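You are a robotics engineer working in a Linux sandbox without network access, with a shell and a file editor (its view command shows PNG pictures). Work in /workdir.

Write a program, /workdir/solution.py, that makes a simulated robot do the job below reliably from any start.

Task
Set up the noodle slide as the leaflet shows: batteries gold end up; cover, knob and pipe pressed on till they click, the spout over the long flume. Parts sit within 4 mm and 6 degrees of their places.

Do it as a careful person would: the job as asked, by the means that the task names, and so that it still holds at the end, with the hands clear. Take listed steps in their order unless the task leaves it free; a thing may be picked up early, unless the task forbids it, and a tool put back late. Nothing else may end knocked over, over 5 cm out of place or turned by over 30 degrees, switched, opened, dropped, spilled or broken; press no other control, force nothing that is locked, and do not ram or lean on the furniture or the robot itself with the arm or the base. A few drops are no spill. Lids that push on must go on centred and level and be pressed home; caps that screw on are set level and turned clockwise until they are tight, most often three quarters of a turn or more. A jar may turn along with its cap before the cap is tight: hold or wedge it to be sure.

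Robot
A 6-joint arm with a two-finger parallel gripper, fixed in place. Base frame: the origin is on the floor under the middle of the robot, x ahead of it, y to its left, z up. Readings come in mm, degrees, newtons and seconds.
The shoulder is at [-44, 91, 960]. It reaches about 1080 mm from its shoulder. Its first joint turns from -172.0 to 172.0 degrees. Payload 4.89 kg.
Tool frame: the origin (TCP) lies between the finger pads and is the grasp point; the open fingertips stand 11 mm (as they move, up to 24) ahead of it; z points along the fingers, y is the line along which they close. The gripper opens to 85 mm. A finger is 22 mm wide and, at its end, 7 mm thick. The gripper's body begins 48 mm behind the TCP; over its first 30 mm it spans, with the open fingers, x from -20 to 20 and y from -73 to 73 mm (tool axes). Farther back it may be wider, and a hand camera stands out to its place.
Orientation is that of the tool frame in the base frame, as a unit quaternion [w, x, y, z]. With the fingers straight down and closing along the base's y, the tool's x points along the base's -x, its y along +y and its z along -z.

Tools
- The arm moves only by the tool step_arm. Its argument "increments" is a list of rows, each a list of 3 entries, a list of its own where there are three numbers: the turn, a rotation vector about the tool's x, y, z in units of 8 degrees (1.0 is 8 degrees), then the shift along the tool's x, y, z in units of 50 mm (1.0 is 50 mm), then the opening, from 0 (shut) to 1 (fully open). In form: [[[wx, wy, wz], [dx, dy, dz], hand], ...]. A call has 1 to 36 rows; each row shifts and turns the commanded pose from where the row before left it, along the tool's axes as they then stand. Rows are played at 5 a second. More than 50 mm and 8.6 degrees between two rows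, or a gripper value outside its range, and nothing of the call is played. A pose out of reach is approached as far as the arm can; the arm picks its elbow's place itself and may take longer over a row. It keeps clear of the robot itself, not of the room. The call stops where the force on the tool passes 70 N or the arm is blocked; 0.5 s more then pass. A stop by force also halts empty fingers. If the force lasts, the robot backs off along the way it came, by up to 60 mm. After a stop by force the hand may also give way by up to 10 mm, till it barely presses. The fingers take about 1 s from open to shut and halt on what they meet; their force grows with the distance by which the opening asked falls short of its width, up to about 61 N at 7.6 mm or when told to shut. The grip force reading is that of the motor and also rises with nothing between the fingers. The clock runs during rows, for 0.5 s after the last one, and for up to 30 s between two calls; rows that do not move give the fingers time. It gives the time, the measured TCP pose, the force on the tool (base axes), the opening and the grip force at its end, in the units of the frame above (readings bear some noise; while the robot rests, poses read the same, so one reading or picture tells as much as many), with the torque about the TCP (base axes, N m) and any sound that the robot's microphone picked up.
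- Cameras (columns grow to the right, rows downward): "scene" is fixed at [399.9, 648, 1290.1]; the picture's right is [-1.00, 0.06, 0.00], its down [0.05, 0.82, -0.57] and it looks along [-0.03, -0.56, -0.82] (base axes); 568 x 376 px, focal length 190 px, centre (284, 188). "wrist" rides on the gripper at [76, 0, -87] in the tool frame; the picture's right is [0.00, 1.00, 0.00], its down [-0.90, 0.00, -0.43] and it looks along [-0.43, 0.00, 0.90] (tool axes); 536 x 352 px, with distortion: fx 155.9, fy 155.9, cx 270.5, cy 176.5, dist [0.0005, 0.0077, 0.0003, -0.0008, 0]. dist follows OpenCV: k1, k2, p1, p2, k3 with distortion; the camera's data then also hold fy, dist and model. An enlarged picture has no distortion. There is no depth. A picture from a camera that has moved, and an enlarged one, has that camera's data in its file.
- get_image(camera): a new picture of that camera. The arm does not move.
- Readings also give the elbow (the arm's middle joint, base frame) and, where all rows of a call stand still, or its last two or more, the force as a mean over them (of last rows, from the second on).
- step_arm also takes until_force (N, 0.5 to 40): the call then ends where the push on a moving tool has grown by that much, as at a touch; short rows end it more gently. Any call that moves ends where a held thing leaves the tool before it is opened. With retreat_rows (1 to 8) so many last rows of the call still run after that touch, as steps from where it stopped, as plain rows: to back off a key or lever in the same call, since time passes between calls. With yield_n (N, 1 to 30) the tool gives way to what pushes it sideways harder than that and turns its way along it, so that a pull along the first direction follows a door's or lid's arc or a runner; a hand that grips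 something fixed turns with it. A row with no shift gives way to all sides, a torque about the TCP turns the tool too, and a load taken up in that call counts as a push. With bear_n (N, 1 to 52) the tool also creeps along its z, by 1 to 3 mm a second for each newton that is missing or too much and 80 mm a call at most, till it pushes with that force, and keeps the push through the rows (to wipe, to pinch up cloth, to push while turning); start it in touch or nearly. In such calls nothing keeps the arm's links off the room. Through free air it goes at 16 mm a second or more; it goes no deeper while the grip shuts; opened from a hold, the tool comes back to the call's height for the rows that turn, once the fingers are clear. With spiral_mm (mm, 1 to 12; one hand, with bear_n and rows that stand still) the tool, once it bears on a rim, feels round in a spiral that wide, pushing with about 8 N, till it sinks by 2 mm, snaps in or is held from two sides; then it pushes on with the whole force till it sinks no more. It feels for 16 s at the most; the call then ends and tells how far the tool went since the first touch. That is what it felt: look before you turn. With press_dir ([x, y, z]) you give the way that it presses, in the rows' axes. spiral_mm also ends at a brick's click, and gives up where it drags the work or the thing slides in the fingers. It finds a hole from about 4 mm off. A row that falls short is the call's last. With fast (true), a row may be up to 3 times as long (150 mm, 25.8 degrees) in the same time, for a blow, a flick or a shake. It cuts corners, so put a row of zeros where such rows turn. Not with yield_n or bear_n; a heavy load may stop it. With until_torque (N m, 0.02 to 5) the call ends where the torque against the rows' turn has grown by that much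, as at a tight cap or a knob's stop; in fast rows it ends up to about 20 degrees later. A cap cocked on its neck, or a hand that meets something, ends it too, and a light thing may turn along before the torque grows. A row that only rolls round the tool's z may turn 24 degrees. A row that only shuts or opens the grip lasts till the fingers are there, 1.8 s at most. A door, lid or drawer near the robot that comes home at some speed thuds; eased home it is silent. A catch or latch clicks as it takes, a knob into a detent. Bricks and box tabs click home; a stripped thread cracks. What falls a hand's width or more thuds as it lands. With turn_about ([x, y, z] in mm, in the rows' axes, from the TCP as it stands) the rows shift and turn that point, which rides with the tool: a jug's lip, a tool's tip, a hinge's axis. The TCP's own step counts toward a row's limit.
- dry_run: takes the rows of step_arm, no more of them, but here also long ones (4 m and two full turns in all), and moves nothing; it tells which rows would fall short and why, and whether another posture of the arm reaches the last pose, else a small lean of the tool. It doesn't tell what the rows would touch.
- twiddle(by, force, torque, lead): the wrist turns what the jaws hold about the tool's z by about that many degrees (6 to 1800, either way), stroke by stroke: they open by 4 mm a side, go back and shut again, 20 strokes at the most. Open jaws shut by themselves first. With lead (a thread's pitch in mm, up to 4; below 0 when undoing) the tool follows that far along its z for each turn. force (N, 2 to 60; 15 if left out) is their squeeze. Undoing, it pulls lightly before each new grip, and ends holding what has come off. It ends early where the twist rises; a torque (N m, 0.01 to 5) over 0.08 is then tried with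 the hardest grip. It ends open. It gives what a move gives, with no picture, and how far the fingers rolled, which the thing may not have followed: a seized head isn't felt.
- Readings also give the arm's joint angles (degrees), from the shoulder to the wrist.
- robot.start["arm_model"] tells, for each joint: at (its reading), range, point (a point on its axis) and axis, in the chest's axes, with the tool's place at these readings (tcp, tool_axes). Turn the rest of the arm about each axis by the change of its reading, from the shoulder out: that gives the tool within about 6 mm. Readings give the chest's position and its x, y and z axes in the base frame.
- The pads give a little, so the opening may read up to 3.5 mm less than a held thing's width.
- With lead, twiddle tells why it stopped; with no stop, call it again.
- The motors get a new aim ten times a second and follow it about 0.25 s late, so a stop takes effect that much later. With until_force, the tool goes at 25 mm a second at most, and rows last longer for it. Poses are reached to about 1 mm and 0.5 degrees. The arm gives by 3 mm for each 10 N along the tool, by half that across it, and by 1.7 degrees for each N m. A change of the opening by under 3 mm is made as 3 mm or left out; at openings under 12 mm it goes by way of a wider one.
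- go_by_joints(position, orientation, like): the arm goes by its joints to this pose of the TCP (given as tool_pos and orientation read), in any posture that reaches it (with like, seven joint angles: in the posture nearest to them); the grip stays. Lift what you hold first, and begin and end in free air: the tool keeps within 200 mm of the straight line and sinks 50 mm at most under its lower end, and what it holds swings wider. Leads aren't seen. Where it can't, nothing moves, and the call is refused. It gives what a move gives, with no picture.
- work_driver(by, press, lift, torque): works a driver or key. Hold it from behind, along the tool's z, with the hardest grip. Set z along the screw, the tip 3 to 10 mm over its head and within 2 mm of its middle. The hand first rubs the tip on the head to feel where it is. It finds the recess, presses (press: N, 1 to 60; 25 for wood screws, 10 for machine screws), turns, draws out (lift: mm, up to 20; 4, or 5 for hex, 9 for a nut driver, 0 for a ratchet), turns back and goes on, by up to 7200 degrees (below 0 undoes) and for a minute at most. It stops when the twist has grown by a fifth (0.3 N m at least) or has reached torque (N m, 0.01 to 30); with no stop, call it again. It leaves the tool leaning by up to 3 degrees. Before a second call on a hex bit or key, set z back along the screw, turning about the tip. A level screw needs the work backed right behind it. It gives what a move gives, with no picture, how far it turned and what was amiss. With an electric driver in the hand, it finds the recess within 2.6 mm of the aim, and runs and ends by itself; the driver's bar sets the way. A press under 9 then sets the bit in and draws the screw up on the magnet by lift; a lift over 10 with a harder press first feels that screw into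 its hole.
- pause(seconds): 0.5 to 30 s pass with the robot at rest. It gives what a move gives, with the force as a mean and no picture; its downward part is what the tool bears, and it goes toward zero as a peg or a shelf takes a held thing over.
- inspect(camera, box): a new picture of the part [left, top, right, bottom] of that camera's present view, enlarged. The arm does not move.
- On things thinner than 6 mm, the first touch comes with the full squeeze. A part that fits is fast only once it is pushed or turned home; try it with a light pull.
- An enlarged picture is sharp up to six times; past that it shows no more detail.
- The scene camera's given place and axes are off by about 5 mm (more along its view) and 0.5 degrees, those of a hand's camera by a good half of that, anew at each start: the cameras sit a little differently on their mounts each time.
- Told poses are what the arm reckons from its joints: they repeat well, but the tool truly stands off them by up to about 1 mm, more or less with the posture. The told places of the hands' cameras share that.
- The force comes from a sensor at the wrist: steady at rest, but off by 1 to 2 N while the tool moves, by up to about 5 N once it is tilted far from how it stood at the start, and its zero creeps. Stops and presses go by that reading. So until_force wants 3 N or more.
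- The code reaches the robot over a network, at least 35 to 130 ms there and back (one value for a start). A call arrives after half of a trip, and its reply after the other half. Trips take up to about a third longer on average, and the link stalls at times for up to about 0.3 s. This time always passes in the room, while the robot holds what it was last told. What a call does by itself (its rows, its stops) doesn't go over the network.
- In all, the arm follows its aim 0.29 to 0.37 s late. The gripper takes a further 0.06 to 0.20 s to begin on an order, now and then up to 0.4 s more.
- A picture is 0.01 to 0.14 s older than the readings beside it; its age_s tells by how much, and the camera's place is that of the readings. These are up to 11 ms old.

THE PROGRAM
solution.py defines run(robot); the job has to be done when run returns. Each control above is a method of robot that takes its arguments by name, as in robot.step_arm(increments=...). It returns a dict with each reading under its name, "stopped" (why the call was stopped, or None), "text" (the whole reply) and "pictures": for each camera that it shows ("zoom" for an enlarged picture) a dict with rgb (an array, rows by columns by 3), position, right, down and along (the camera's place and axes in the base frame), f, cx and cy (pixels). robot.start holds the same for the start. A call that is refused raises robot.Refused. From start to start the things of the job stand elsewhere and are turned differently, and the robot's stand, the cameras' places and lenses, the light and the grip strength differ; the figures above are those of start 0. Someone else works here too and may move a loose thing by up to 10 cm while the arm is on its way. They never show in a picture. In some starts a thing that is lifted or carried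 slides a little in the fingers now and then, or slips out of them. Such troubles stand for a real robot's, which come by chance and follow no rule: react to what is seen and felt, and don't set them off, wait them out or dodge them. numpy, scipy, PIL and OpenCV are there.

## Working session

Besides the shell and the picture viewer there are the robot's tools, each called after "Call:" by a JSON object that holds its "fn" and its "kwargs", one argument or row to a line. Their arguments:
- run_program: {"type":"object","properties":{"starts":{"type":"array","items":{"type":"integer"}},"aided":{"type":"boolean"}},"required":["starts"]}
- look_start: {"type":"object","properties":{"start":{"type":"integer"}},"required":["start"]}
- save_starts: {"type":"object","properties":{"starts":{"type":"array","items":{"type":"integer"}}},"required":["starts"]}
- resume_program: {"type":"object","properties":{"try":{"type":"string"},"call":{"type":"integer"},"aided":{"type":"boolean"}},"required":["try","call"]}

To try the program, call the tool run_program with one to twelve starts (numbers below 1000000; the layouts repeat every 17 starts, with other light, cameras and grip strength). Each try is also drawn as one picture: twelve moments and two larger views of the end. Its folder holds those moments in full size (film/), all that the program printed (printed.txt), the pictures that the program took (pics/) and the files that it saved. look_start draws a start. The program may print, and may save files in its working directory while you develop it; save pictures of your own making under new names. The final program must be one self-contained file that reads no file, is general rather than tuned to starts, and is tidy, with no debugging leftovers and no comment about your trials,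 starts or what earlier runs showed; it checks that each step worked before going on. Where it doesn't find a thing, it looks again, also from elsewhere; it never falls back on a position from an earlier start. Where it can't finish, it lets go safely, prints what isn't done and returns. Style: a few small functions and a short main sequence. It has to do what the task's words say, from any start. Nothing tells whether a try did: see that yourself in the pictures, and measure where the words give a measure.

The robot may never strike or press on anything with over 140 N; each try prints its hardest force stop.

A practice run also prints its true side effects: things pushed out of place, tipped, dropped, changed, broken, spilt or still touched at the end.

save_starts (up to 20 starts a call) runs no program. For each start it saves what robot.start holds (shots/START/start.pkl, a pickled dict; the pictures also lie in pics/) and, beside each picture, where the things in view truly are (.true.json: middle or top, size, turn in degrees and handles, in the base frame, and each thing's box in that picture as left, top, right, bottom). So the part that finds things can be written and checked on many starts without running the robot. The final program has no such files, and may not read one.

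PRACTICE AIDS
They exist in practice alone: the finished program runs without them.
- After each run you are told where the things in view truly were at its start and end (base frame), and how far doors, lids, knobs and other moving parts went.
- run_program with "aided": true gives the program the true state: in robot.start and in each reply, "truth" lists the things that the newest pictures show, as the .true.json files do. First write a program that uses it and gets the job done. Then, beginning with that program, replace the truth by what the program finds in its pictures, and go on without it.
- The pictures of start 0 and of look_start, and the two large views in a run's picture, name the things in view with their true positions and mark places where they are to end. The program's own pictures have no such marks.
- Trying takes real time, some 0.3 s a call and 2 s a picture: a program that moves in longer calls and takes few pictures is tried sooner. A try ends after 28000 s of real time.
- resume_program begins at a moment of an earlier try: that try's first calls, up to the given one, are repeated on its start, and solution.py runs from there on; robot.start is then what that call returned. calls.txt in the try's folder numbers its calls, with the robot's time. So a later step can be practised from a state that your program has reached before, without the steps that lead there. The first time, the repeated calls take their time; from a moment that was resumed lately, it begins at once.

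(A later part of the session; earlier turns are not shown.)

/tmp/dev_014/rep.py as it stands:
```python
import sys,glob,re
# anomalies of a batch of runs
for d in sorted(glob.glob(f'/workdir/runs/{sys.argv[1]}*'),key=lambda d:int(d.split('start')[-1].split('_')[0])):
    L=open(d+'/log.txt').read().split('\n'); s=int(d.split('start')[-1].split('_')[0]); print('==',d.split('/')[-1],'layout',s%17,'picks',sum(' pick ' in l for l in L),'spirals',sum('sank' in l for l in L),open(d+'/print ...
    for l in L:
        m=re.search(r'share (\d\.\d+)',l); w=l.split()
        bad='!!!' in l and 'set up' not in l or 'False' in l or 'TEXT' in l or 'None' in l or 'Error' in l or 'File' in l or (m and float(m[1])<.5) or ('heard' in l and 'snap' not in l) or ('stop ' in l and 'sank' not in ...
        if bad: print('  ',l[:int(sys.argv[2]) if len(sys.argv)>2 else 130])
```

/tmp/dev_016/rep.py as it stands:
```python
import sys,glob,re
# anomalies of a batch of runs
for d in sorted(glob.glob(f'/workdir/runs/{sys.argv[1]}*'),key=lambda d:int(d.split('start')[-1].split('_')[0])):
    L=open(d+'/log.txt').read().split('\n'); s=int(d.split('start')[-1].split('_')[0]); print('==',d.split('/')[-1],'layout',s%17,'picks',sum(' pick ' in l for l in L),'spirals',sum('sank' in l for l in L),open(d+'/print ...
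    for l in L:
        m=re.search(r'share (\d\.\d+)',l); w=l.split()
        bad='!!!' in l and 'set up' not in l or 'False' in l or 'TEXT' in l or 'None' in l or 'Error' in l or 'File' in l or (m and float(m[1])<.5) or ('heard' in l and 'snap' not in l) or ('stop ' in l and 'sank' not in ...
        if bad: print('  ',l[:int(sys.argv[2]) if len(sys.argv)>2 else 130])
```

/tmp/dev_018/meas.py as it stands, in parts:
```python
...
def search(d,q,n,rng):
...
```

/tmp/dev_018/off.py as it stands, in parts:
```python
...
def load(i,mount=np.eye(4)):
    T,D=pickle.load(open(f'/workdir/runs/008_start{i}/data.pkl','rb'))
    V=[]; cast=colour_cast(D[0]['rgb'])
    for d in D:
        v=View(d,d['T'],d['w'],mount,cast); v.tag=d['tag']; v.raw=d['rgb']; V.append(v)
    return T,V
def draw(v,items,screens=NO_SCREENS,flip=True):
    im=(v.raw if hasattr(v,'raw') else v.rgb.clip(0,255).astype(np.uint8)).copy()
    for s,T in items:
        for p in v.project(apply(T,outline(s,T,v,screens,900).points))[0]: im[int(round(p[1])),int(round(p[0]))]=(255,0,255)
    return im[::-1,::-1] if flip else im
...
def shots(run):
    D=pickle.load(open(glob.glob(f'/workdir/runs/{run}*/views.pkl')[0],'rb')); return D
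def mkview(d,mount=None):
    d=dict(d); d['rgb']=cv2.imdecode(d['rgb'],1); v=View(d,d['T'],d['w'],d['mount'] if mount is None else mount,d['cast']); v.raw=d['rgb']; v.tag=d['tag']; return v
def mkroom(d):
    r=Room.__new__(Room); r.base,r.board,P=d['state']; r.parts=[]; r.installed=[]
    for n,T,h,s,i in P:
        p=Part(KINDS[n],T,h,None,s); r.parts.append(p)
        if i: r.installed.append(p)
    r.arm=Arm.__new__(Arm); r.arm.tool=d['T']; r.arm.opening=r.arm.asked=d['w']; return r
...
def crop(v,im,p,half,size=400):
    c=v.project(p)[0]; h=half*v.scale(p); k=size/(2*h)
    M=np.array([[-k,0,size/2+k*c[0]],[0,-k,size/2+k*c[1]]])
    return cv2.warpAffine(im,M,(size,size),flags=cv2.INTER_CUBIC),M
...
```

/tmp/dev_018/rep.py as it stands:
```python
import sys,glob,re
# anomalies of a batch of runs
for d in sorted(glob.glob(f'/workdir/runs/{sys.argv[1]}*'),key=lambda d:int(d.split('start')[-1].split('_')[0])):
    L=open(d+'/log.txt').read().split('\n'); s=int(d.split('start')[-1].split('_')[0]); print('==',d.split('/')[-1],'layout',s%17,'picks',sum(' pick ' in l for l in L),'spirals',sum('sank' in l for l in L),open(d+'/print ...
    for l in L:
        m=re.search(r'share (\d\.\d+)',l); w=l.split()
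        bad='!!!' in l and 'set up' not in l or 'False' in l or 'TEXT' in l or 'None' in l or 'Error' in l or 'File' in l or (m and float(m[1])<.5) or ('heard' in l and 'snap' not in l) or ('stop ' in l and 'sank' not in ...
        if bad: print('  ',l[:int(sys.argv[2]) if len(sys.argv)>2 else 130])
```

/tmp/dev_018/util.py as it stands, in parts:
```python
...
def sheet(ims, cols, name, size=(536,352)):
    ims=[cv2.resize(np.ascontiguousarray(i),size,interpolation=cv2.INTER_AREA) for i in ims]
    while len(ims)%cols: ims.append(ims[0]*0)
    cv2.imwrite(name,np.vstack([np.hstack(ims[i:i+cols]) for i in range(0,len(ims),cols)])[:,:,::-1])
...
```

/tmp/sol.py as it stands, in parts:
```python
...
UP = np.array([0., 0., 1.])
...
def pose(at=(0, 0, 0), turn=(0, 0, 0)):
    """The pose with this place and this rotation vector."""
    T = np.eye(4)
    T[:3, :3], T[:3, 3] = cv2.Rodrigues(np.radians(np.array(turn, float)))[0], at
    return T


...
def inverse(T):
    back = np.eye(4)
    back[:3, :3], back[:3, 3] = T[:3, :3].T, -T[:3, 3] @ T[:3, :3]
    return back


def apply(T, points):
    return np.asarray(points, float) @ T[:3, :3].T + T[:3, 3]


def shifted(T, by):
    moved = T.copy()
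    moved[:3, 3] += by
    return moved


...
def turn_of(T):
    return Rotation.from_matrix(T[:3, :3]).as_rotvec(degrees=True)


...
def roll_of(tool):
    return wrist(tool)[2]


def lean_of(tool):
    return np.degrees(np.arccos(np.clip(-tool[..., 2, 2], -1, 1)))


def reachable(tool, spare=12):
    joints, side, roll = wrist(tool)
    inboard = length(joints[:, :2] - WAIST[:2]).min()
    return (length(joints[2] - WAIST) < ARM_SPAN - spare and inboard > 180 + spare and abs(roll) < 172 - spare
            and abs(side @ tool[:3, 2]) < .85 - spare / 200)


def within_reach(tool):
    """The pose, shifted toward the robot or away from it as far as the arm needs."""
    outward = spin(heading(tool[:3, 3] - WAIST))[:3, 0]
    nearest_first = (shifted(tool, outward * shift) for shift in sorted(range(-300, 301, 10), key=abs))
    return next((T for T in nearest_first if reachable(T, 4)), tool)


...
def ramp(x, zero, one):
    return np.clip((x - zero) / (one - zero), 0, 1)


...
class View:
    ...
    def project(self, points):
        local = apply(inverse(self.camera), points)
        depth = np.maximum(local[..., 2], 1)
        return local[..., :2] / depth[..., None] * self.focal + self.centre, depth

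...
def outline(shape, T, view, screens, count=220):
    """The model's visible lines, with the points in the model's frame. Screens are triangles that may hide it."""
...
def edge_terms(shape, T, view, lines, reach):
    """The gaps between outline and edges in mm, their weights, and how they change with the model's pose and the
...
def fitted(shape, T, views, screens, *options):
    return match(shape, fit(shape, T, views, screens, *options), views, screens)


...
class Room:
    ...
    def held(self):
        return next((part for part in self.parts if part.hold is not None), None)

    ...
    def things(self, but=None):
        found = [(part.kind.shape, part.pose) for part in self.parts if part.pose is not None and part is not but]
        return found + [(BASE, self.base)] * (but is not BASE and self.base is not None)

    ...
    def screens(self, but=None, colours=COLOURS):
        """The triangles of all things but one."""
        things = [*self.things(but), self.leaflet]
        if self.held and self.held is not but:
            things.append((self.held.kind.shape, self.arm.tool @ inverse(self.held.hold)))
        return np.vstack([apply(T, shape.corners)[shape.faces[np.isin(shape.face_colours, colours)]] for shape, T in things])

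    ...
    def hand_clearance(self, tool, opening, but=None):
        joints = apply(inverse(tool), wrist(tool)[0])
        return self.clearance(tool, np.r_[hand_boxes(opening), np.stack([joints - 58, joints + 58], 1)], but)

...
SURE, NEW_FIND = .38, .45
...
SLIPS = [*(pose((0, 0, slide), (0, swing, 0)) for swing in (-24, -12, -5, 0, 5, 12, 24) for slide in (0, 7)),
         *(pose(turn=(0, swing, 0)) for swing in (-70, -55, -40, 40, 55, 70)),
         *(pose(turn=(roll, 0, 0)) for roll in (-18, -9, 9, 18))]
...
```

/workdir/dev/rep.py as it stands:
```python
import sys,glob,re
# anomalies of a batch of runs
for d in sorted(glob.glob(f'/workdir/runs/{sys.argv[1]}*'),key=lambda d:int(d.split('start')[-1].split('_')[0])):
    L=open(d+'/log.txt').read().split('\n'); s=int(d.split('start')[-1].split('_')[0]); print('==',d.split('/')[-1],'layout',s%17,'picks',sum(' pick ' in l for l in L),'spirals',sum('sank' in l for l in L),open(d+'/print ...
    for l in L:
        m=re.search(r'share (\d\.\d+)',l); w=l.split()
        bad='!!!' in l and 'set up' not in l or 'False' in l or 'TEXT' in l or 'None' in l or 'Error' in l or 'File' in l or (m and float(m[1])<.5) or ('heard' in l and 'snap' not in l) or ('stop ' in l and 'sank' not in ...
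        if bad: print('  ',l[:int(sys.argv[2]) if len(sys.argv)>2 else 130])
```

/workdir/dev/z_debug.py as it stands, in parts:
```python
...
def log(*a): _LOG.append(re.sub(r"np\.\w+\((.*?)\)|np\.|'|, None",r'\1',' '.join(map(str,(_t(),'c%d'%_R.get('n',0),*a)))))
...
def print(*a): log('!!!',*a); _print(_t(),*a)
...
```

View /workdir/v.png

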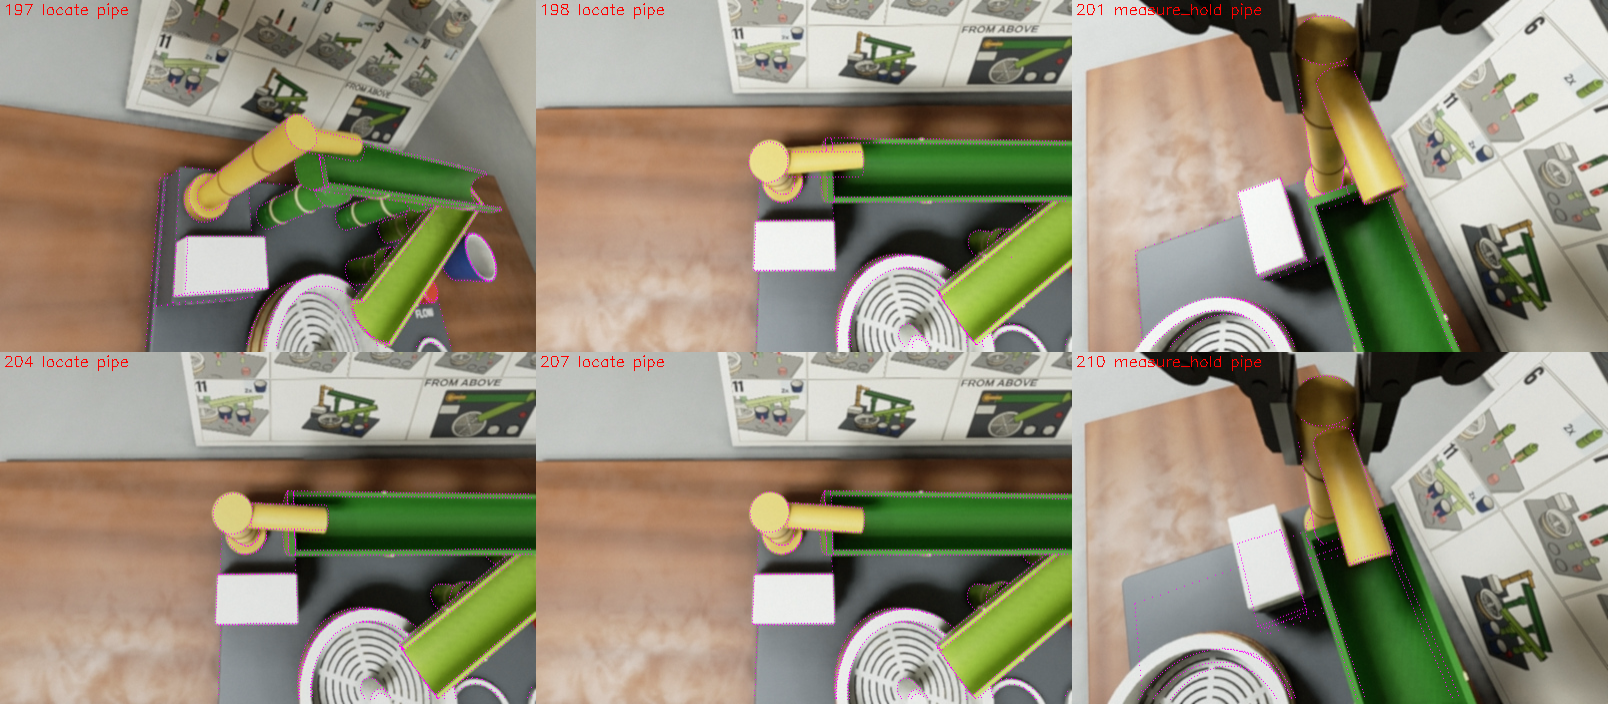

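```bash
cd /workdir && cat > /tmp/s.py <<'E'
import glob,re,collections
rows=collections.defaultdict(list); shares=[]
for f in sorted(glob.glob('/workdir/runs/01[5-9]_start*/log.txt')):
    L=open(f).read().split('\n'); name=None
    for i,l in enumerate(L):
        m=re.search(r' pick \(([a-z ]+),',l)
        if m: name=m[1]
        m=re.search(r'check_base \(\w+, share ([\d.]+)',l)
        if m and '019_start10' not in f: shares.append(float(m[1]))
        if 'press_home' in l and 'False' in l: print(f[14:28],l)
        m=re.search(r' lower \((\w+), (\d+), (\[.*?\])',l)
        if m and int(m[2]):
            j=i-1; T=[]; sank=False
            while re.search('touch at|stop |heard',L[j]):
                t=re.search(r'touch at (\S+)',L[j])
                if t: T.insert(0,(float(t[1]),int(L[j].split()[0])))
                sank|='sank' in L[j]; j-=1
            dt=int(l.split()[0])-T[-1][1] if T else 0
            nx=next((x for x in L[i:] if 'locate ('+name in x),''); mf=re.search(r'(\[[\d., ]+\])\)',nx)
            rows[name].append(([t for t,_ in T],dt,sank,m[1][0],mf and eval(mf[1])))
for n,R in rows.items():
    sp=[r for r in R if r[1]>1]
    print(n,len(R),'spirals',len(sp),'full-length',sum(r[1]>14 for r in sp))
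    if n=='pipe':
        print('  no spiral twists',sorted(r[4][1] for r in R if r[1]<=1 and r[4])[-6:])
        for r in sp: print('  ',r)
    else: print('   ',[(r[0],r[1],r[4]) for r in sp if r[1]>14][:6])
shares.sort(); print(len(shares),shares[:15])
E
python3 /tmp/s.py
```

```text
battery 87 spirals 4 full-length 2
    [([29.6], 19, [1.2, 0.9]), ([29.8], 19, [0.8, 1.3])]
cover 43 spirals 0 full-length 0
    []
knob 41 spirals 18 full-length 0
    []
basin 41 spirals 2 full-length 1
    [([3.1], 17, [0.4, 0.2])]
strainer 41 spirals 0 full-length 0
    []
short pillar 82 spirals 39 full-length 6
    [([14.6], 18, [0.7, 0.3]), ([16.3], 19, [1.0, 0.1]), ([15.4], 19, [0.7, 0.3]), ([15.9], 18, [1.1, 0.1]), ([15.9], 19, [0.8, 0.2]), ([15.5], 18, [0.5, 0.5])]
tall pillar 82 spirals 20 full-length 17
    [([15.9], 18, [0.6, 0.1]), ([15.2], 19, [0.6, 0.1]), ([15.8], 18, [0.5, 0.1]), ([15.5], 18, [0.8, 0.3]), ([15.2], 18, [0.8, 0.2]), ([15.4], 19, [0.6, 0.0])]
short flume 44 spirals 4 full-length 4
    [([3.6, 3.4], 17, [0.9, 1.3]), ([3.5, 3.4], 17, [1.3, 1.2]), ([4.6, 2.8], 17, [3.3, 3.7]), ([3.0, 2.9], 17, [1.7, 1.1])]
long flume 46 spirals 9 full-length 9
    [([3.9, 3.9], 18, [1.3, 1.2]), ([2.8, 2.5], 18, [2.0, 1.6]), ([8.9], 18, [407.1, 45.1]), ([7.9], 17, [407.1, 45.1]), ([8.8], 17, [408.8, 60.3]), ([3.3, 3.0], 18, [3.2, 2.2])]
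pipe 53 spirals 21 full-length 14
  no spiral twists [2.9, 3.5, 3.8, 4.3, 4.7, 5.8]
   ([9.0], 18, False, 'T', [1.7, 5.1])
   ([9.1], 17, False, 'T', [1.8, 3.1])
   ([9.9], 3, True, 'T', [1.5, 0.1])
   ([9.8], 18, False, 'T', [1.5, 1.1])
   ([10.5], 18, False, 'T', [1.3, 5.6])
   ([9.9], 18, False, 'T', [1.9, 0.3])
   ([10.0], 18, False, 'T', [1.6, 0.7])
   ([10.5], 18, False, 'T', [1.5, 5.0])
   ([9.7], 17, False, 'T', [1.7, 0.4])
   ([10.3], 18, False, 'T', [1.6, 5.0])
   ([10.0], 17, False, 'T', [1.7, 9.2])
   ([10.7], 18, False, 'T', [1.8, 4.2])
   ([9.7], 18, False, 'T', [1.6, 3.5])
   ([21.2], 4, True, 'F', [75.8, 12.0])
   ([18.4], 5, True, 'F', [72.4, 18.8])
   ([10.1], 2, True, 'T', [1.4, 0.4])
   ([11.6], 3, True, 'T', [2.0, 0.1])
   ([10.2], 18, False, 'T', [2.0, 1.9])
   ([10.7], 4, True, 'T', [1.6, 0.1])
   ([13.0], 10, True, 'T', [0.6, 0.2])
   ([9.6], 18, False, 'T', [2.0, 0.2])
cup 74 spirals 0 full-length 0
    []
1397 [0.68, 0.7, 0.71, 0.71, 0.72, 0.72, 0.72, 0.73, 0.73, 0.73, 0.73, 0.73, 0.73, 0.74, 0.74]
```

```bash
cd /workdir && python3 dev/rep.py 019 150 | grep -v "locate (" | awk '/^== 019_start10/{skip=1} /^== 019_start11/{skip=0} !skip'; echo; awk '$1>=300 && $1<=440' runs/019_start2/log.txt | cut -c1-150; echo; awk '$1>=1130 && $1<=1260' runs/019_start2/log.txt | cut -c1-150
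```

```text
== 019_start2 layout 2 picks 26 spirals 2 cpu 318, 271 pictures
    385 c148 measure_hold (False_, share 0.16, [-2.7, -0.8, 0.2], [-0.1, -0.6, -0.8]) [1s v53]
    385 c148 !!! battery: the battery isnt to be seen in the fingers
    389 c151 measure_hold (False_, share 0.17, [-2.7, -0.8, 0.2], [-0.1, -0.6, -0.8]) [1s v54]
    389 c151 !!! battery: the battery isnt to be seen in the fingers
    394 c154 measure_hold (False_, share 0.15, [-2.7, -0.8, 0.2], [-0.1, -0.6, -0.8]) [1s v55]
    394 c154 !!! battery: the battery isnt to be seen in the fingers
    398 c157 measure_hold (False_, share 0.17, [-2.7, -0.8, 0.2], [-0.1, -0.6, -0.8]) [1s v56]
   1065 c458 pick (tall pillar, share 0.43, lean 45 slant 45 roll -158 w 23.9) [0s v146]
   1207 c510 !!! tall pillar: the tall pillar isnt where it was
== 019_start5 layout 5 picks 27 spirals 3 cpu 341, 279 pictures
    142 c50 measure_hold (False_, share 0.01, [0.0, 0.0, 0.0], [0.0, 0.0, 0.0]) [1s v22]
    680 c305 !!! strainer: the cup isnt where it was
   1127 c486 measure_hold (False_, share 0.21, [0.0, 0.0, 0.0], [0.0, 0.0, 0.0]) [1s v157]
   1285 c549 !!! tall pillar: the tall pillar isnt where it was
== 019_start7 layout 7 picks 25 spirals 2 cpu 332, 260 pictures
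    771 c330 measure_hold (False_, share 0.13, [0.0, 0.0, 0.0], [0.0, 0.0, 0.0]) [1s v107]
   1089 c451 pick (tall pillar, share 0.46, lean 45 slant 45 roll 153 w 24.2) [0s v146]
== 019_start8 layout 8 picks 23 spirals 2 cpu 325, 248 pictures
    336 c139 measure_hold (True_, share 0.45, [-2.4, -0.5, 1.6], [-0.0, -0.5, -0.1]) [1s v51]
== 019_start11 layout 11 picks 23 spirals 3 cpu 327, 262 pictures
    642 c274 !!! basin: the basin has moved
    653 c280 !!! basin: the basin isnt where it was
== 019_start13 layout 13 picks 26 spirals 3 cpu 312, 267 pictures
   1420 c588 !!! tall pillar: the tall pillar isnt where it was
== 019_start14 layout 14 picks 25 spirals 1 cpu 305, 265 pictures
    151 c51 measure_hold (True_, share 0.45, [0.3, 0.5, 1.0], [0.0, 0.1, 0.2]) [1s v22]
    373 c142 measure_hold (True_, share 0.49, [2.1, 0.1, -0.8], [-0.0, -0.1, -0.0]) [1s v51]
   1484 c613 measure_hold (True_, share 0.47, [-1.8, 0.6, 0.0], [-0.0, -0.6, -0.3]) [1s v195]

 302 c119 best_match (battery, (0.95, [506.6, 35.1, 756.5], yaw 39.5 tilt 90.4)) [3s v46]
 302 c119 locate (battery, share 0.10, [326.2, 90.4]) [3s v43]
 318 c124 pick (battery, share 0.94, lean 13 slant 90 roll 34 w 26.0) [2s v46]
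 325 c126 measure_hold (True_, share 0.81, [-0.9, -0.5, 0.7], [-0.0, 0.1, -0.6]) [0s v47]
 330 c128    touch at 0.8 F [-0.0, 0.0, 1.0]
 330 c128 lower (True_, 0, [0.0, 0.3, 0.8], lean 1) [0s v48]
 349 c137 best_match (battery, (0.96, [494.0, -47.7, 756.8], yaw -64.3 tilt 90.2)) [3s v51]
 349 c137 locate (battery, share 0.00, [405.6, 90.2]) [3s v48]
 363 c142 pick (battery, share 0.83, lean 33 slant 60 roll -70 w 25.6) [1s v51]
 374 c145 measure_hold (True_, share 0.53, [-2.7, -0.8, 0.2], [-0.1, -0.6, -0.8]) [1s v52]
 385 c148 measure_hold (False_, share 0.16, [-2.7, -0.8, 0.2], [-0.1, -0.6, -0.8]) [1s v53]
 385 c148 !!! battery: the battery isnt to be seen in the fingers
 389 c151 measure_hold (False_, share 0.17, [-2.7, -0.8, 0.2], [-0.1, -0.6, -0.8]) [1s v54]
 389 c151 !!! battery: the battery isnt to be seen in the fingers
 394 c154 measure_hold (False_, share 0.15, [-2.7, -0.8, 0.2], [-0.1, -0.6, -0.8]) [1s v55]
 394 c154 !!! battery: the battery isnt to be seen in the fingers
 398 c157 measure_hold (False_, share 0.17, [-2.7, -0.8, 0.2], [-0.1, -0.6, -0.8]) [1s v56]
 402 c159    touch at 1.1 F [-1.0, 2.0, 2.0]
 402 c159 lower (True_, 0, [0.5, -0.2, 1.1], lean 59) [0s v57]
 418 c167 best_match (battery, (0.76, [607.8, -119.3, 767.3], yaw 136.6 tilt 0.0)) [3s v60]
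 418 c167 locate (battery, share 0.77, [443.2, 0.0]) [3s v57]
 432 c172 pick (battery, share 0.77, lean 0 slant 0 roll -3 w 26.0) [1s v60]

1134 c485 best_match (tall pillar, (0.89, [593.2, 42.8, 771.4], yaw -27.8 tilt 90.3)) [4s v155]
1134 c485 locate (tall pillar, share 0.30, [252.8, 90.3]) [5s v152]
1134 c485 SCENE tall pillar gap 0.3 [593.2, 42.8, 771.4]
1134 c485 SCENE done tall pillar
1150 c491 best_match (tall pillar, (0.89, [592.8, 42.9, 772.2], yaw -27.6 tilt 90.3)) [5s v158]
1150 c491 locate (tall pillar, share 0.27, [252.7, 90.3]) [5s v155]
1166 c496 pick (tall pillar, share 0.84, lean 30 slant 60 roll -85 w 23.9) [0s v158]
1178 c499 measure_hold (True_, share 0.74, [7.4, -0.9, -7.9], [0.0, -23.4, -0.7]) [1s v159]
1186 c501 lower (True_, 0, [0.4, -0.1, -6.2], lean 37) [0s v160]
1207 c510 best_match (tall pillar, (0.89, [574.2, -75.0, 756.2], yaw -75.0 tilt 90.0)) [4s v163]
1207 c510 !!! tall pillar: the tall pillar isnt where it was
1222 c516 best_match (tall pillar, (0.86, [574.4, -75.1, 755.4], yaw 109.9 tilt 89.9)) [4s v166]
1222 c516 locate (tall pillar, share 0.10, [368.7, 89.9]) [4s v163]
1238 c521 pick (tall pillar, share 0.93, lean 30 slant 60 roll -32 w 23.7) [1s v166]
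1248 c524 measure_hold (True_, share 0.84, [0.6, -1.0, -1.2], [0.0, 0.5, -0.6]) [0s v167]
1252 c526    touch at -0.1 F [3.0, -0.0, -0.0]
1252 c526 lower (True_, 0, [-0.1, -0.7, -0.1], lean 60) [0s v168]
```

```bash
cd /workdir && for s in 5 10 13; do grep -B7 -m1 "tall pillar isnt where" runs/019_start$s/log.txt | cut -c1-150 | grep -v "locate ("; echo; done; cd dev; export OMP_NUM_THREADS=1; cat > a_tmp.py <<'E'
from off import *
ims=[]
for run,t in (('019_start2',1178),('019_start5',1285),('019_start10',942),('019_start13',1420)):
    D=shots(run); i=max(i for i,d in enumerate(D) if d['t']<=t+1 and (d['tag'] or '').startswith('measure_hold tall'))
    j=max(k for k in range(i) if (D[k]['tag'] or '').startswith('pick'))
    for k in (j,i):
        r=mkroom(D[k]); v=mkview(D[k]); it=r.things()
        if r.held: it=[(r.held.kind.shape,D[k]['T']@inverse(r.held.hold))]; print(run,r.held.hold[:3,3].round(1))
        im=np.ascontiguousarray(draw(v,it)); cv2.putText(im,f"{run} {k} {D[k]['tag']}",(3,14),0,.5,(255,0,0),1); ims.append(im)
sheet(ims,4,'/workdir/v.png',(402,264))
E
python3 a_tmp.py
```

```text
1234 c531 best_match (tall pillar, (0.93, [577.3, 123.7, 774.9], yaw -127.3 tilt 90.2)) [4s v172]
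1249 c536 pick (tall pillar, share 0.83, lean 31 slant 60 roll 45 w 23.6) [1s v172]
1256 c538 measure_hold (True_, share 0.62, [7.8, 0.2, -6.3], [0.0, -24.1, 0.1]) [1s v173]
1266 c540    touch at -4.8 F [0.0, -1.0, -0.0]
1266 c540 lower (True_, 0, [0.8, -0.2, -4.7], lean 36) [0s v174]
1285 c549 best_match (tall pillar, (0.91, [557.0, -19.1, 755.6], yaw -57.6 tilt 90.1)) [4s v177]
1285 c549 !!! tall pillar: the tall pillar isnt where it was

 869 c377 SCENE done tall pillar
 883 c383 best_match (tall pillar, (0.88, [399.6, 54.6, 754.9], yaw -151.2 tilt 90.2)) [4s v130]
 901 c388 pick (tall pillar, share 0.76, lean 30 slant 60 roll 81 w 23.6) [1s v130]
 910 c391 measure_hold (True_, share 0.70, [8.4, 0.1, -4.8], [-0.0, -23.9, 0.2]) [1s v131]
 921 c393 lower (True_, 0, [0.2, 1.0, -5.4], lean 36) [0s v132]
 942 c402 best_match (tall pillar, (0.88, [588.7, -150.8, 755.1], yaw 105.0 tilt 89.7)) [4s v135]
 942 c402 !!! tall pillar: the tall pillar isnt where it was

1347 c562 SCENE done tall pillar
1364 c569 best_match (tall pillar, (0.91, [668.5, 96.4, 774.7], yaw 110.0 tilt 86.4)) [4s v184]
1380 c574 pick (tall pillar, share 0.90, lean 28 slant 60 roll -7 w 23.5) [1s v184]
1391 c577 measure_hold (True_, share 0.72, [7.5, -0.8, -6.8], [0.0, -23.9, -0.7]) [1s v185]
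1399 c579 lower (True_, 0, [-0.5, -0.5, -5.9], lean 36) [0s v186]
1420 c588 best_match (tall pillar, (0.91, [612.0, -74.1, 755.8], yaw 118.8 tilt 89.7)) [4s v189]
1420 c588 !!! tall pillar: the tall pillar isnt where it was

019_start2 [-15.5   0.   99.8]
019_start5 [-16.1  13.5 101.1]
019_start10 [-20.2   0.  102.2]
019_start13 [-19.8   0.  101.8]
```

View /workdir/v.png

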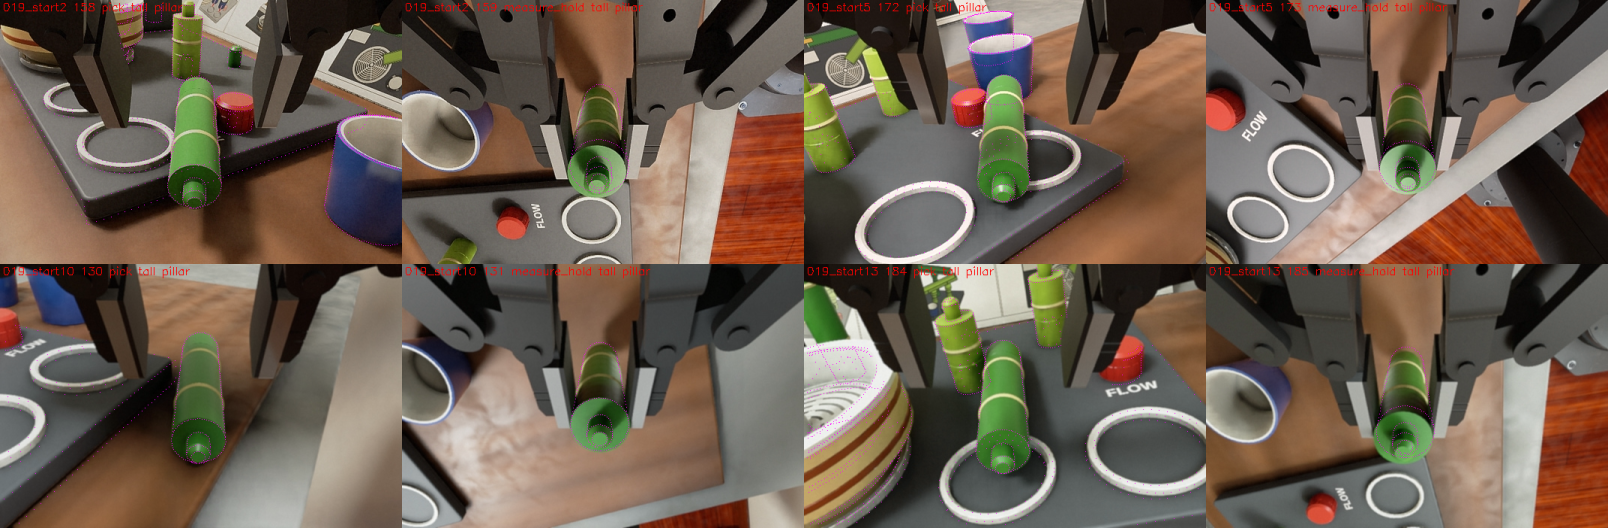

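```bash
cd /workdir/dev; export OMP_NUM_THREADS=1; cat > a_tmp.py <<'E'
from off import *
ims=[]
for run,t in (('019_start2',1178),('019_start5',1285),('019_start13',1420),('019_start2',385)):
    D=shots(run); i=max(i for i,d in enumerate(D) if d['t']<=t+1 and (d['tag'] or '').startswith('measure_hold'))
    r=mkroom(D[i]); v=mkview(D[i]); p=r.held; sh=p.kind.shape; tool=D[i]['T']
    expected,pads=tool@inverse(p.hold),tool@pose((0,0,12)); o=[v],r.screens(p),6,(3,1.2,3,.7,2,2),tool[:3,:3]
    a=fitted(sh,expected,*o); R=[fitted(sh,pads@s@inverse(pads)@expected,*o) for s in SLIPS]; b=max(R,key=lambda x:x.share)
    for m in (a,b):
        lab='L%.0f e%.2f A%.0f c%.2f w%.0f'%(m.lines,m.on_edges,m.area,m.in_colour,m.worth); print(run,lab)
        im,M=crop(v,v.raw,apply(expected,(0,0,sh.box[1,2]*.72)),sh.radius*.62+8,400)
        L=outline(sh,m.pose,v,r.screens(p)); gap,w,_,g=edge_terms(sh,m.pose,v,L,1); ok=w*ramp(abs(gap),.5+1.2*g,.3+.5*g)
        for q,k in zip(v.project(apply(m.pose,L.points))[0],ok):
            q=M@np.r_[q,1]; cv2.circle(im,(int(q[0]),int(q[1])),1,(255,0,255) if k<.4 else (0,255,255),-1)
        cv2.putText(im,lab,(3,14),0,.5,(255,0,0),1); ims.append(im)
sheet(ims,4,'/workdir/v.png',(400,400))
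E
python3 a_tmp.py
```

```text
019_start2 L199 e0.59 A928 c0.35 w9
019_start2 L116 e0.73 A392 c0.94 w55
019_start5 L207 e0.53 A958 c0.36 w-3
019_start5 L117 e0.64 A393 c0.76 w36
019_start13 L199 e0.66 A954 c0.49 w39
019_start13 L118 e0.74 A363 c1.00 w59
019_start2 L186 e0.42 A795 c0.54 w-2
019_start2 L74 e0.62 A524 c0.81 w30
```

View /workdir/v.png

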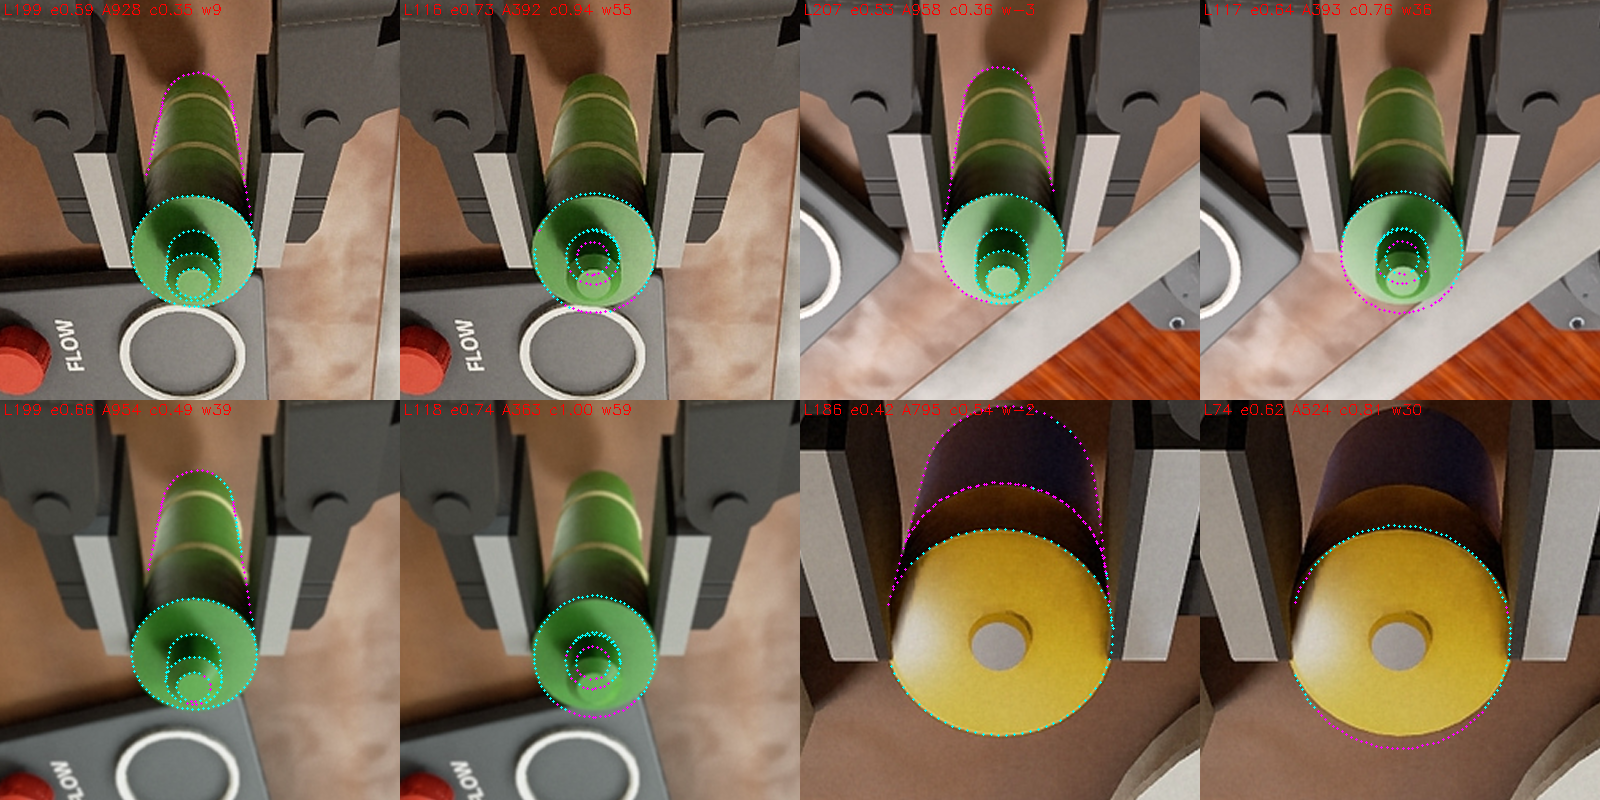

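```bash
cd /workdir/dev; export OMP_NUM_THREADS=1; cat > t_hold2.py <<'E'
from off import *
from multiprocessing import Pool
def one(run):
    out=[]
    try: D=pickle.load(open(run+'/views.pkl','rb'))
    except Exception: return out
    for i,d in enumerate(D):
        if not (d['tag'] or '').startswith('measure_hold'): continue
        r=mkroom(d); v=mkview(d); p=r.held; sh=p.kind.shape; tool=d['T']
        expected,pads=tool@inverse(p.hold),tool@pose((0,0,12)); o=[v],r.screens(p),6,(3,1.2,3,.7,2,2),tool[:3,:3]
        a=fitted(sh,expected,*o)
        if a.share>=.75: continue
        R=[fitted(sh,pads@s@inverse(pads)@expected,*o) for s in SLIPS]
        old=[x for x in R if x.share>max(a.share+.2,.5) and x.lines>a.lines/2]
        new=[x for x in R if x.share>max(a.share+.2,.5) and x.lines*x.on_edges>a.lines*a.on_edges]
        f=lambda m:'L%.0f e%.2f c%.2f t%s'%(m.lines,m.on_edges,m.in_colour,(turn_of(m.pose@inverse(expected))@tool[:3,:3]).round().astype(int).tolist())
        if old or new or a.share<SURE:
            b,c=(max(x,key=lambda m:m.share,default=None) for x in (old,new))
            out.append(f"{run[14:]} {i} {p.kind.name} s{lean_of(p.hold):.0f} {f(a)} | {b and f(b)} | {'same' if b is c else c and f(c)}")
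    return out
if __name__=='__main__':
    with Pool(2) as P:
        for o in P.imap(one,sorted(glob.glob('/workdir/runs/01[6-9]_start*'))):
            for l in o: print(l,flush=True)
E
timeout 570 python3 t_hold2.py | cut -c1-170
```

```text
016_start35 137 long flume s26 L348 e0.54 c0.91 t[0, 0, 2] | L321 e0.95 c0.97 t[-18, -1, 0] | same
016_start35 139 long flume s26 L354 e0.58 c0.89 t[0, 0, 0] | L314 e0.97 c0.97 t[-18, 0, 0] | same
016_start35 140 long flume s26 L343 e0.58 c0.89 t[0, 0, 0] | L323 e0.94 c0.97 t[-18, 0, 0] | same
016_start35 142 long flume s26 L355 e0.56 c0.89 t[0, 0, 0] | L312 e0.95 c0.97 t[-18, 0, 0] | same
016_start35 143 long flume s31 L429 e0.42 c0.86 t[0, 0, 1] | L381 e0.64 c1.00 t[-18, 0, 0] | same
016_start40 165 cup s0 L489 e0.16 c0.17 t[0, 1, 0] | None | same
016_start40 166 cup s0 L479 e0.12 c0.56 t[0, 0, 0] | None | same
016_start40 167 cup s0 L496 e0.11 c0.53 t[0, 0, 0] | None | same
016_start40 168 cup s0 L490 e0.11 c0.55 t[0, 0, 0] | None | same
016_start40 169 cup s0 L494 e0.12 c0.55 t[0, 0, 0] | None | same
016_start40 170 cup s0 L496 e0.10 c0.54 t[0, 0, 0] | None | same
016_start40 171 cup s0 L495 e0.11 c0.53 t[0, 0, 0] | None | same
016_start40 172 cup s0 L485 e0.13 c0.55 t[0, 0, 0] | None | same
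016_start40 173 cup s0 L491 e0.11 c0.52 t[0, 0, 0] | None | same
016_start40 174 cup s0 L490 e0.11 c0.56 t[0, 0, 0] | None | same
016_start40 175 cup s0 L493 e0.11 c0.55 t[0, 0, 0] | None | same
016_start40 176 cup s0 L470 e0.11 c0.53 t[0, 0, 0] | None | same
016_start40 177 cup s0 L491 e0.11 c0.55 t[0, 0, 0] | None | same
016_start40 178 cup s0 L499 e0.12 c0.54 t[0, 0, 0] | None | same
016_start40 179 cup s0 L488 e0.11 c0.54 t[0, 0, 0] | None | same
016_start40 180 cup s0 L496 e0.12 c0.53 t[0, 0, 0] | None | same
016_start40 181 cup s0 L493 e0.12 c0.54 t[0, 0, 0] | None | same
016_start40 182 cup s0 L493 e0.12 c0.55 t[0, 0, 0] | None | same
016_start40 183 cup s0 L468 e0.12 c0.53 t[0, 0, 0] | None | same
016_start40 184 cup s0 L496 e0.12 c0.54 t[0, 0, 0] | None | same
016_start40 185 cup s0 L491 e0.11 c0.55 t[0, 0, 0] | None | same
016_start40 186 cup s0 L477 e0.11 c0.54 t[0, 0, 0] | None | same
016_start40 187 cup s0 L491 e0.11 c0.54 t[0, 0, 0] | None | same
016_start43 150 pipe s45 L400 e0.62 c0.76 t[0, 0, 0] | L394 e0.94 c0.86 t[0, -3, 0] | same
016_start52 143 long flume s26 L351 e0.59 c0.89 t[0, 0, 0] | L316 e0.90 c0.97 t[-18, 0, 0] | same
016_start52 145 long flume s26 L332 e0.54 c0.89 t[0, 0, 0] | L307 e0.93 c0.97 t[-18, 0, 0] | same
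016_start52 146 long flume s38 L620 e0.45 c0.85 t[0, 0, 0] | L531 e0.72 c0.97 t[-18, 1, -1] | same
016_start52 154 long flume s38 L592 e0.46 c0.78 t[0, 0, 1] | L2005 e0.68 c0.91 t[0, -70, 0] | same
016_start65 185 cup s0 L463 e0.19 c0.18 t[0, 2, 0] | None | same
016_start65 186 cup s0 L463 e0.16 c0.57 t[0, -1, 0] | None | same
016_start65 187 cup s0 L469 e0.17 c0.57 t[0, -1, 0] | None | same
016_start65 188 cup s0 L474 e0.16 c0.57 t[0, -1, 0] | None | same
016_start65 189 cup s0 L471 e0.17 c0.58 t[0, 0, 0] | None | same
016_start65 190 cup s0 L463 e0.17 c0.60 t[0, -1, 0] | None | same
016_start65 191 cup s0 L465 e0.18 c0.58 t[0, 0, 0] | None | same
016_start65 192 cup s0 L483 e0.13 c0.61 t[0, -1, 0] | None | same
016_start65 193 cup s0 L483 e0.14 c0.56 t[0, -1, 0] | None | same
016_start65 194 cup s0 L471 e0.15 c0.58 t[0, 0, 0] | None | same
016_start65 195 cup s0 L474 e0.17 c0.57 t[0, -1, 0] | None | same
016_start65 196 cup s0 L471 e0.16 c0.61 t[0, -1, 0] | None | same
016_start65 197 cup s0 L463 e0.18 c0.51 t[0, 0, 0] | None | same
016_start65 198 cup s0 L471 e0.16 c0.58 t[0, -1, 0] | None | same
016_start65 199 cup s0 L471 e0.20 c0.58 t[0, 0, 0] | None | same
016_start65 200 cup s0 L466 e0.16 c0.59 t[0, 0, 0] | None | same
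016_start65 201 cup s0 L463 e0.16 c0.55 t[0, -1, 0] | None | same
016_start65 202 cup s0 L468 e0.17 c0.56 t[0, -1, 0] | None | same
016_start65 203 cup s0 L469 e0.18 c0.59 t[0, -1, 0] | None | same
016_start65 204 cup s0 L477 e0.16 c0.56 t[0, -1, 0] | None | same
016_start65 205 cup s0 L471 e0.16 c0.58 t[0, -1, 0] | None | same
016_start65 206 cup s0 L471 e0.14 c0.55 t[0, -1, 0] | None | same
016_start65 207 cup s0 L463 e0.17 c0.57 t[0, -1, 0] | None | same
016_start69 137 long flume s25 L336 e0.42 c0.91 t[0, 0, 1] | L267 e0.94 c0.95 t[-18, -1, 1] | same
016_start69 175 long flume s90 L558 e0.28 c0.54 t[0, 0, 1] | None | same
016_start69 176 long flume s90 L522 e0.27 c0.62 t[0, 0, -1] | None | same
016_start69 177 long flume s90 L546 e0.24 c0.62 t[0, 0, -1] | None | same
017_start53 64 basin s0 L495 e0.44 c0.86 t[0, -1, 0] | L513 e0.77 c0.90 t[0, 8, 0] | same
019_start10 131 tall pillar s60 L201 e0.59 c0.42 t[0, 1, 0] | L116 e0.71 c0.92 t[0, 24, 0] | None
019_start10 219 pipe s0 L315 e0.35 c0.77 t[0, -1, 0] | None | same
019_start10 230 pipe s2 L316 e0.34 c0.80 t[0, -1, 0] | None | same
019_start10 238 pipe s0 L287 e0.38 c0.77 t[0, -1, 1] | None | same
019_start10 250 pipe s0 L314 e0.34 c0.67 t[0, -1, -1] | None | same
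019_start13 173 tall pillar s45 L145 e0.63 c0.45 t[0, 1, 1] | L106 e0.73 c0.57 t[0, 13, 0] | None
019_start13 185 tall pillar s60 L199 e0.66 c0.49 t[0, 0, 0] | L118 e0.74 c1.00 t[0, 24, 1] | L194 e0.72 c0.62 t[0, 5, 1]
019_start14 22 battery s45 L131 e0.45 c0.59 t[0, 2, 0] | L75 e0.73 c0.63 t[0, 5, 0] | None
019_start14 97 knob s30 L95 e0.44 c0.77 t[0, 0, 0] | L86 e0.77 c0.85 t[0, 11, -1] | same
019_start2 53 battery s59 L186 e0.42 c0.54 t[0, 0, 0] | None | same
019_start2 54 battery s59 L186 e0.42 c0.55 t[0, 0, 0] | None | same
019_start2 55 battery s59 L186 e0.42 c0.55 t[0, 0, 0] | None | same
019_start2 56 battery s59 L185 e0.43 c0.54 t[0, 0, 0] | None | same
019_start2 159 tall pillar s60 L199 e0.59 c0.35 t[0, 0, 0] | L116 e0.73 c0.94 t[0, 23, 1] | None
019_start5 22 battery s45 L110 e0.23 c0.21 t[0, 2, 0] | None | same
019_start5 157 tall pillar s45 L146 e0.56 c0.35 t[0, 1, 0] | None | same
019_start5 173 tall pillar s60 L207 e0.53 c0.36 t[0, 0, 0] | L117 e0.64 c0.76 t[0, 24, 0] | None
019_start7 107 short pillar s45 L130 e0.63 c0.38 t[0, 0, 1] | None | same
019_start7 147 tall pillar s45 L152 e0.70 c0.78 t[0, 1, 1] | L107 e0.91 c1.00 t[0, 11, 1] | L119 e0.90 c0.99 t[0, 7, 1]
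019_start8 22 battery s45 L161 e0.66 c0.79 t[0, 0, 0] | L82 e0.96 c0.83 t[0, 12, 0] | None
```

```bash
cd /workdir/dev; export OMP_NUM_THREADS=1; awk '$1>=1660 && $1<=1775' ../runs/019_start8/log.txt | cut -c1-160; cat > a_tmp.py <<'E'
from off import *
D=shots('019_start8'); i=max(i for i,d in enumerate(D) if d['t']<=1737.5); d=D[i]; r=mkroom(d); print(i,d['tag'],d['T'][:3,3].round(),lean_of(d['T']),roll_of(d['T']),d['w'])
for h in range(0,400,40):
    T=within_reach(shifted(d['T'],UP*h)); print(h,T[:3,3].round(),reachable(T,4),round(r.hand_clearance(T,85),1))
E
python3 a_tmp.py
```

```text
1669 c697 check_base (True_, share 0.81, ([588.3, 299.4, 741.9], yaw -89.8 tilt 0.0)) [0s v223]
1669 c697 locate (pipe, share 0.95, [1.1, 0.3]) [0s v220]
1682 c703 best_match (cup, (0.79, [617.0, 61.1, 765.9], yaw -7.4 tilt 0.0)) [5s v226]
1682 c703 locate (cup, share 0.79, [205.0, 0.0]) [5s v223]
1698 c708 pick (cup, share 0.83, lean 0 slant 0 roll 0 w 55.1) [1s v226]
1704 c710 measure_hold (True_, share 0.82, [1.1, 0.7, -0.3], [0.0, -1.2, -0.0]) [0s v227]
1704 c711 check_base (True_, share 0.94, ([587.6, 300.2, 741.9], yaw -89.8 tilt 0.0)) [0s v229]
1709 c713    touch at 1.2 F [-0.0, 1.0, 0.0]
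1709 c713 lower (True_, 4, [-0.0, -0.5, 1.2], lean 1) [0s v229]
1724 c721 check_base (True_, share 0.89, ([587.6, 299.7, 741.8], yaw -89.8 tilt 0.0)) [0s v232]
1724 c721 locate (cup, share 0.86, [1.3, 1.9]) [0s v229]
1737 c727 best_match (cup, (0.77, [707.0, 61.0, 765.9], yaw -7.6 tilt 0.0)) [4s v235]
1737 c727 locate (cup, share 0.77, [219.0, 0.0]) [5s v232]
1737 c727 SCENE trouble no clear way for the hand
1737 c727 SCENE done cup
1755 c733 best_match (cup, (0.79, [707.1, 61.2, 765.9], yaw -27.5 tilt 0.0)) [4s v238]
1755 c733 locate (cup, share 0.79, [219.0, 0.0]) [5s v235]
1770 c738 pick (cup, share 0.86, lean 0 slant 0 roll 1 w 55.1) [1s v238]
234 locate cup [710. -44. 951.] 31.672219888273705 -31.360837640576584 85.3
0 [710. -44. 951.] True 30.0
40 [710. -44. 991.] True 30.0
80 [ 710.  -44. 1031.] True 30.0
120 [ 710.  -44. 1071.] True 30.0
160 [ 710.  -44. 1111.] True 30.0
200 [ 710.  -44. 1151.] True 30.0
240 [ 710.  -44. 1191.] True 30.0
280 [ 710.  -44. 1231.] True 30.0
320 [ 710.  -44. 1271.] True 30.0
360 [ 710.  -44. 1311.] True 30.0
```

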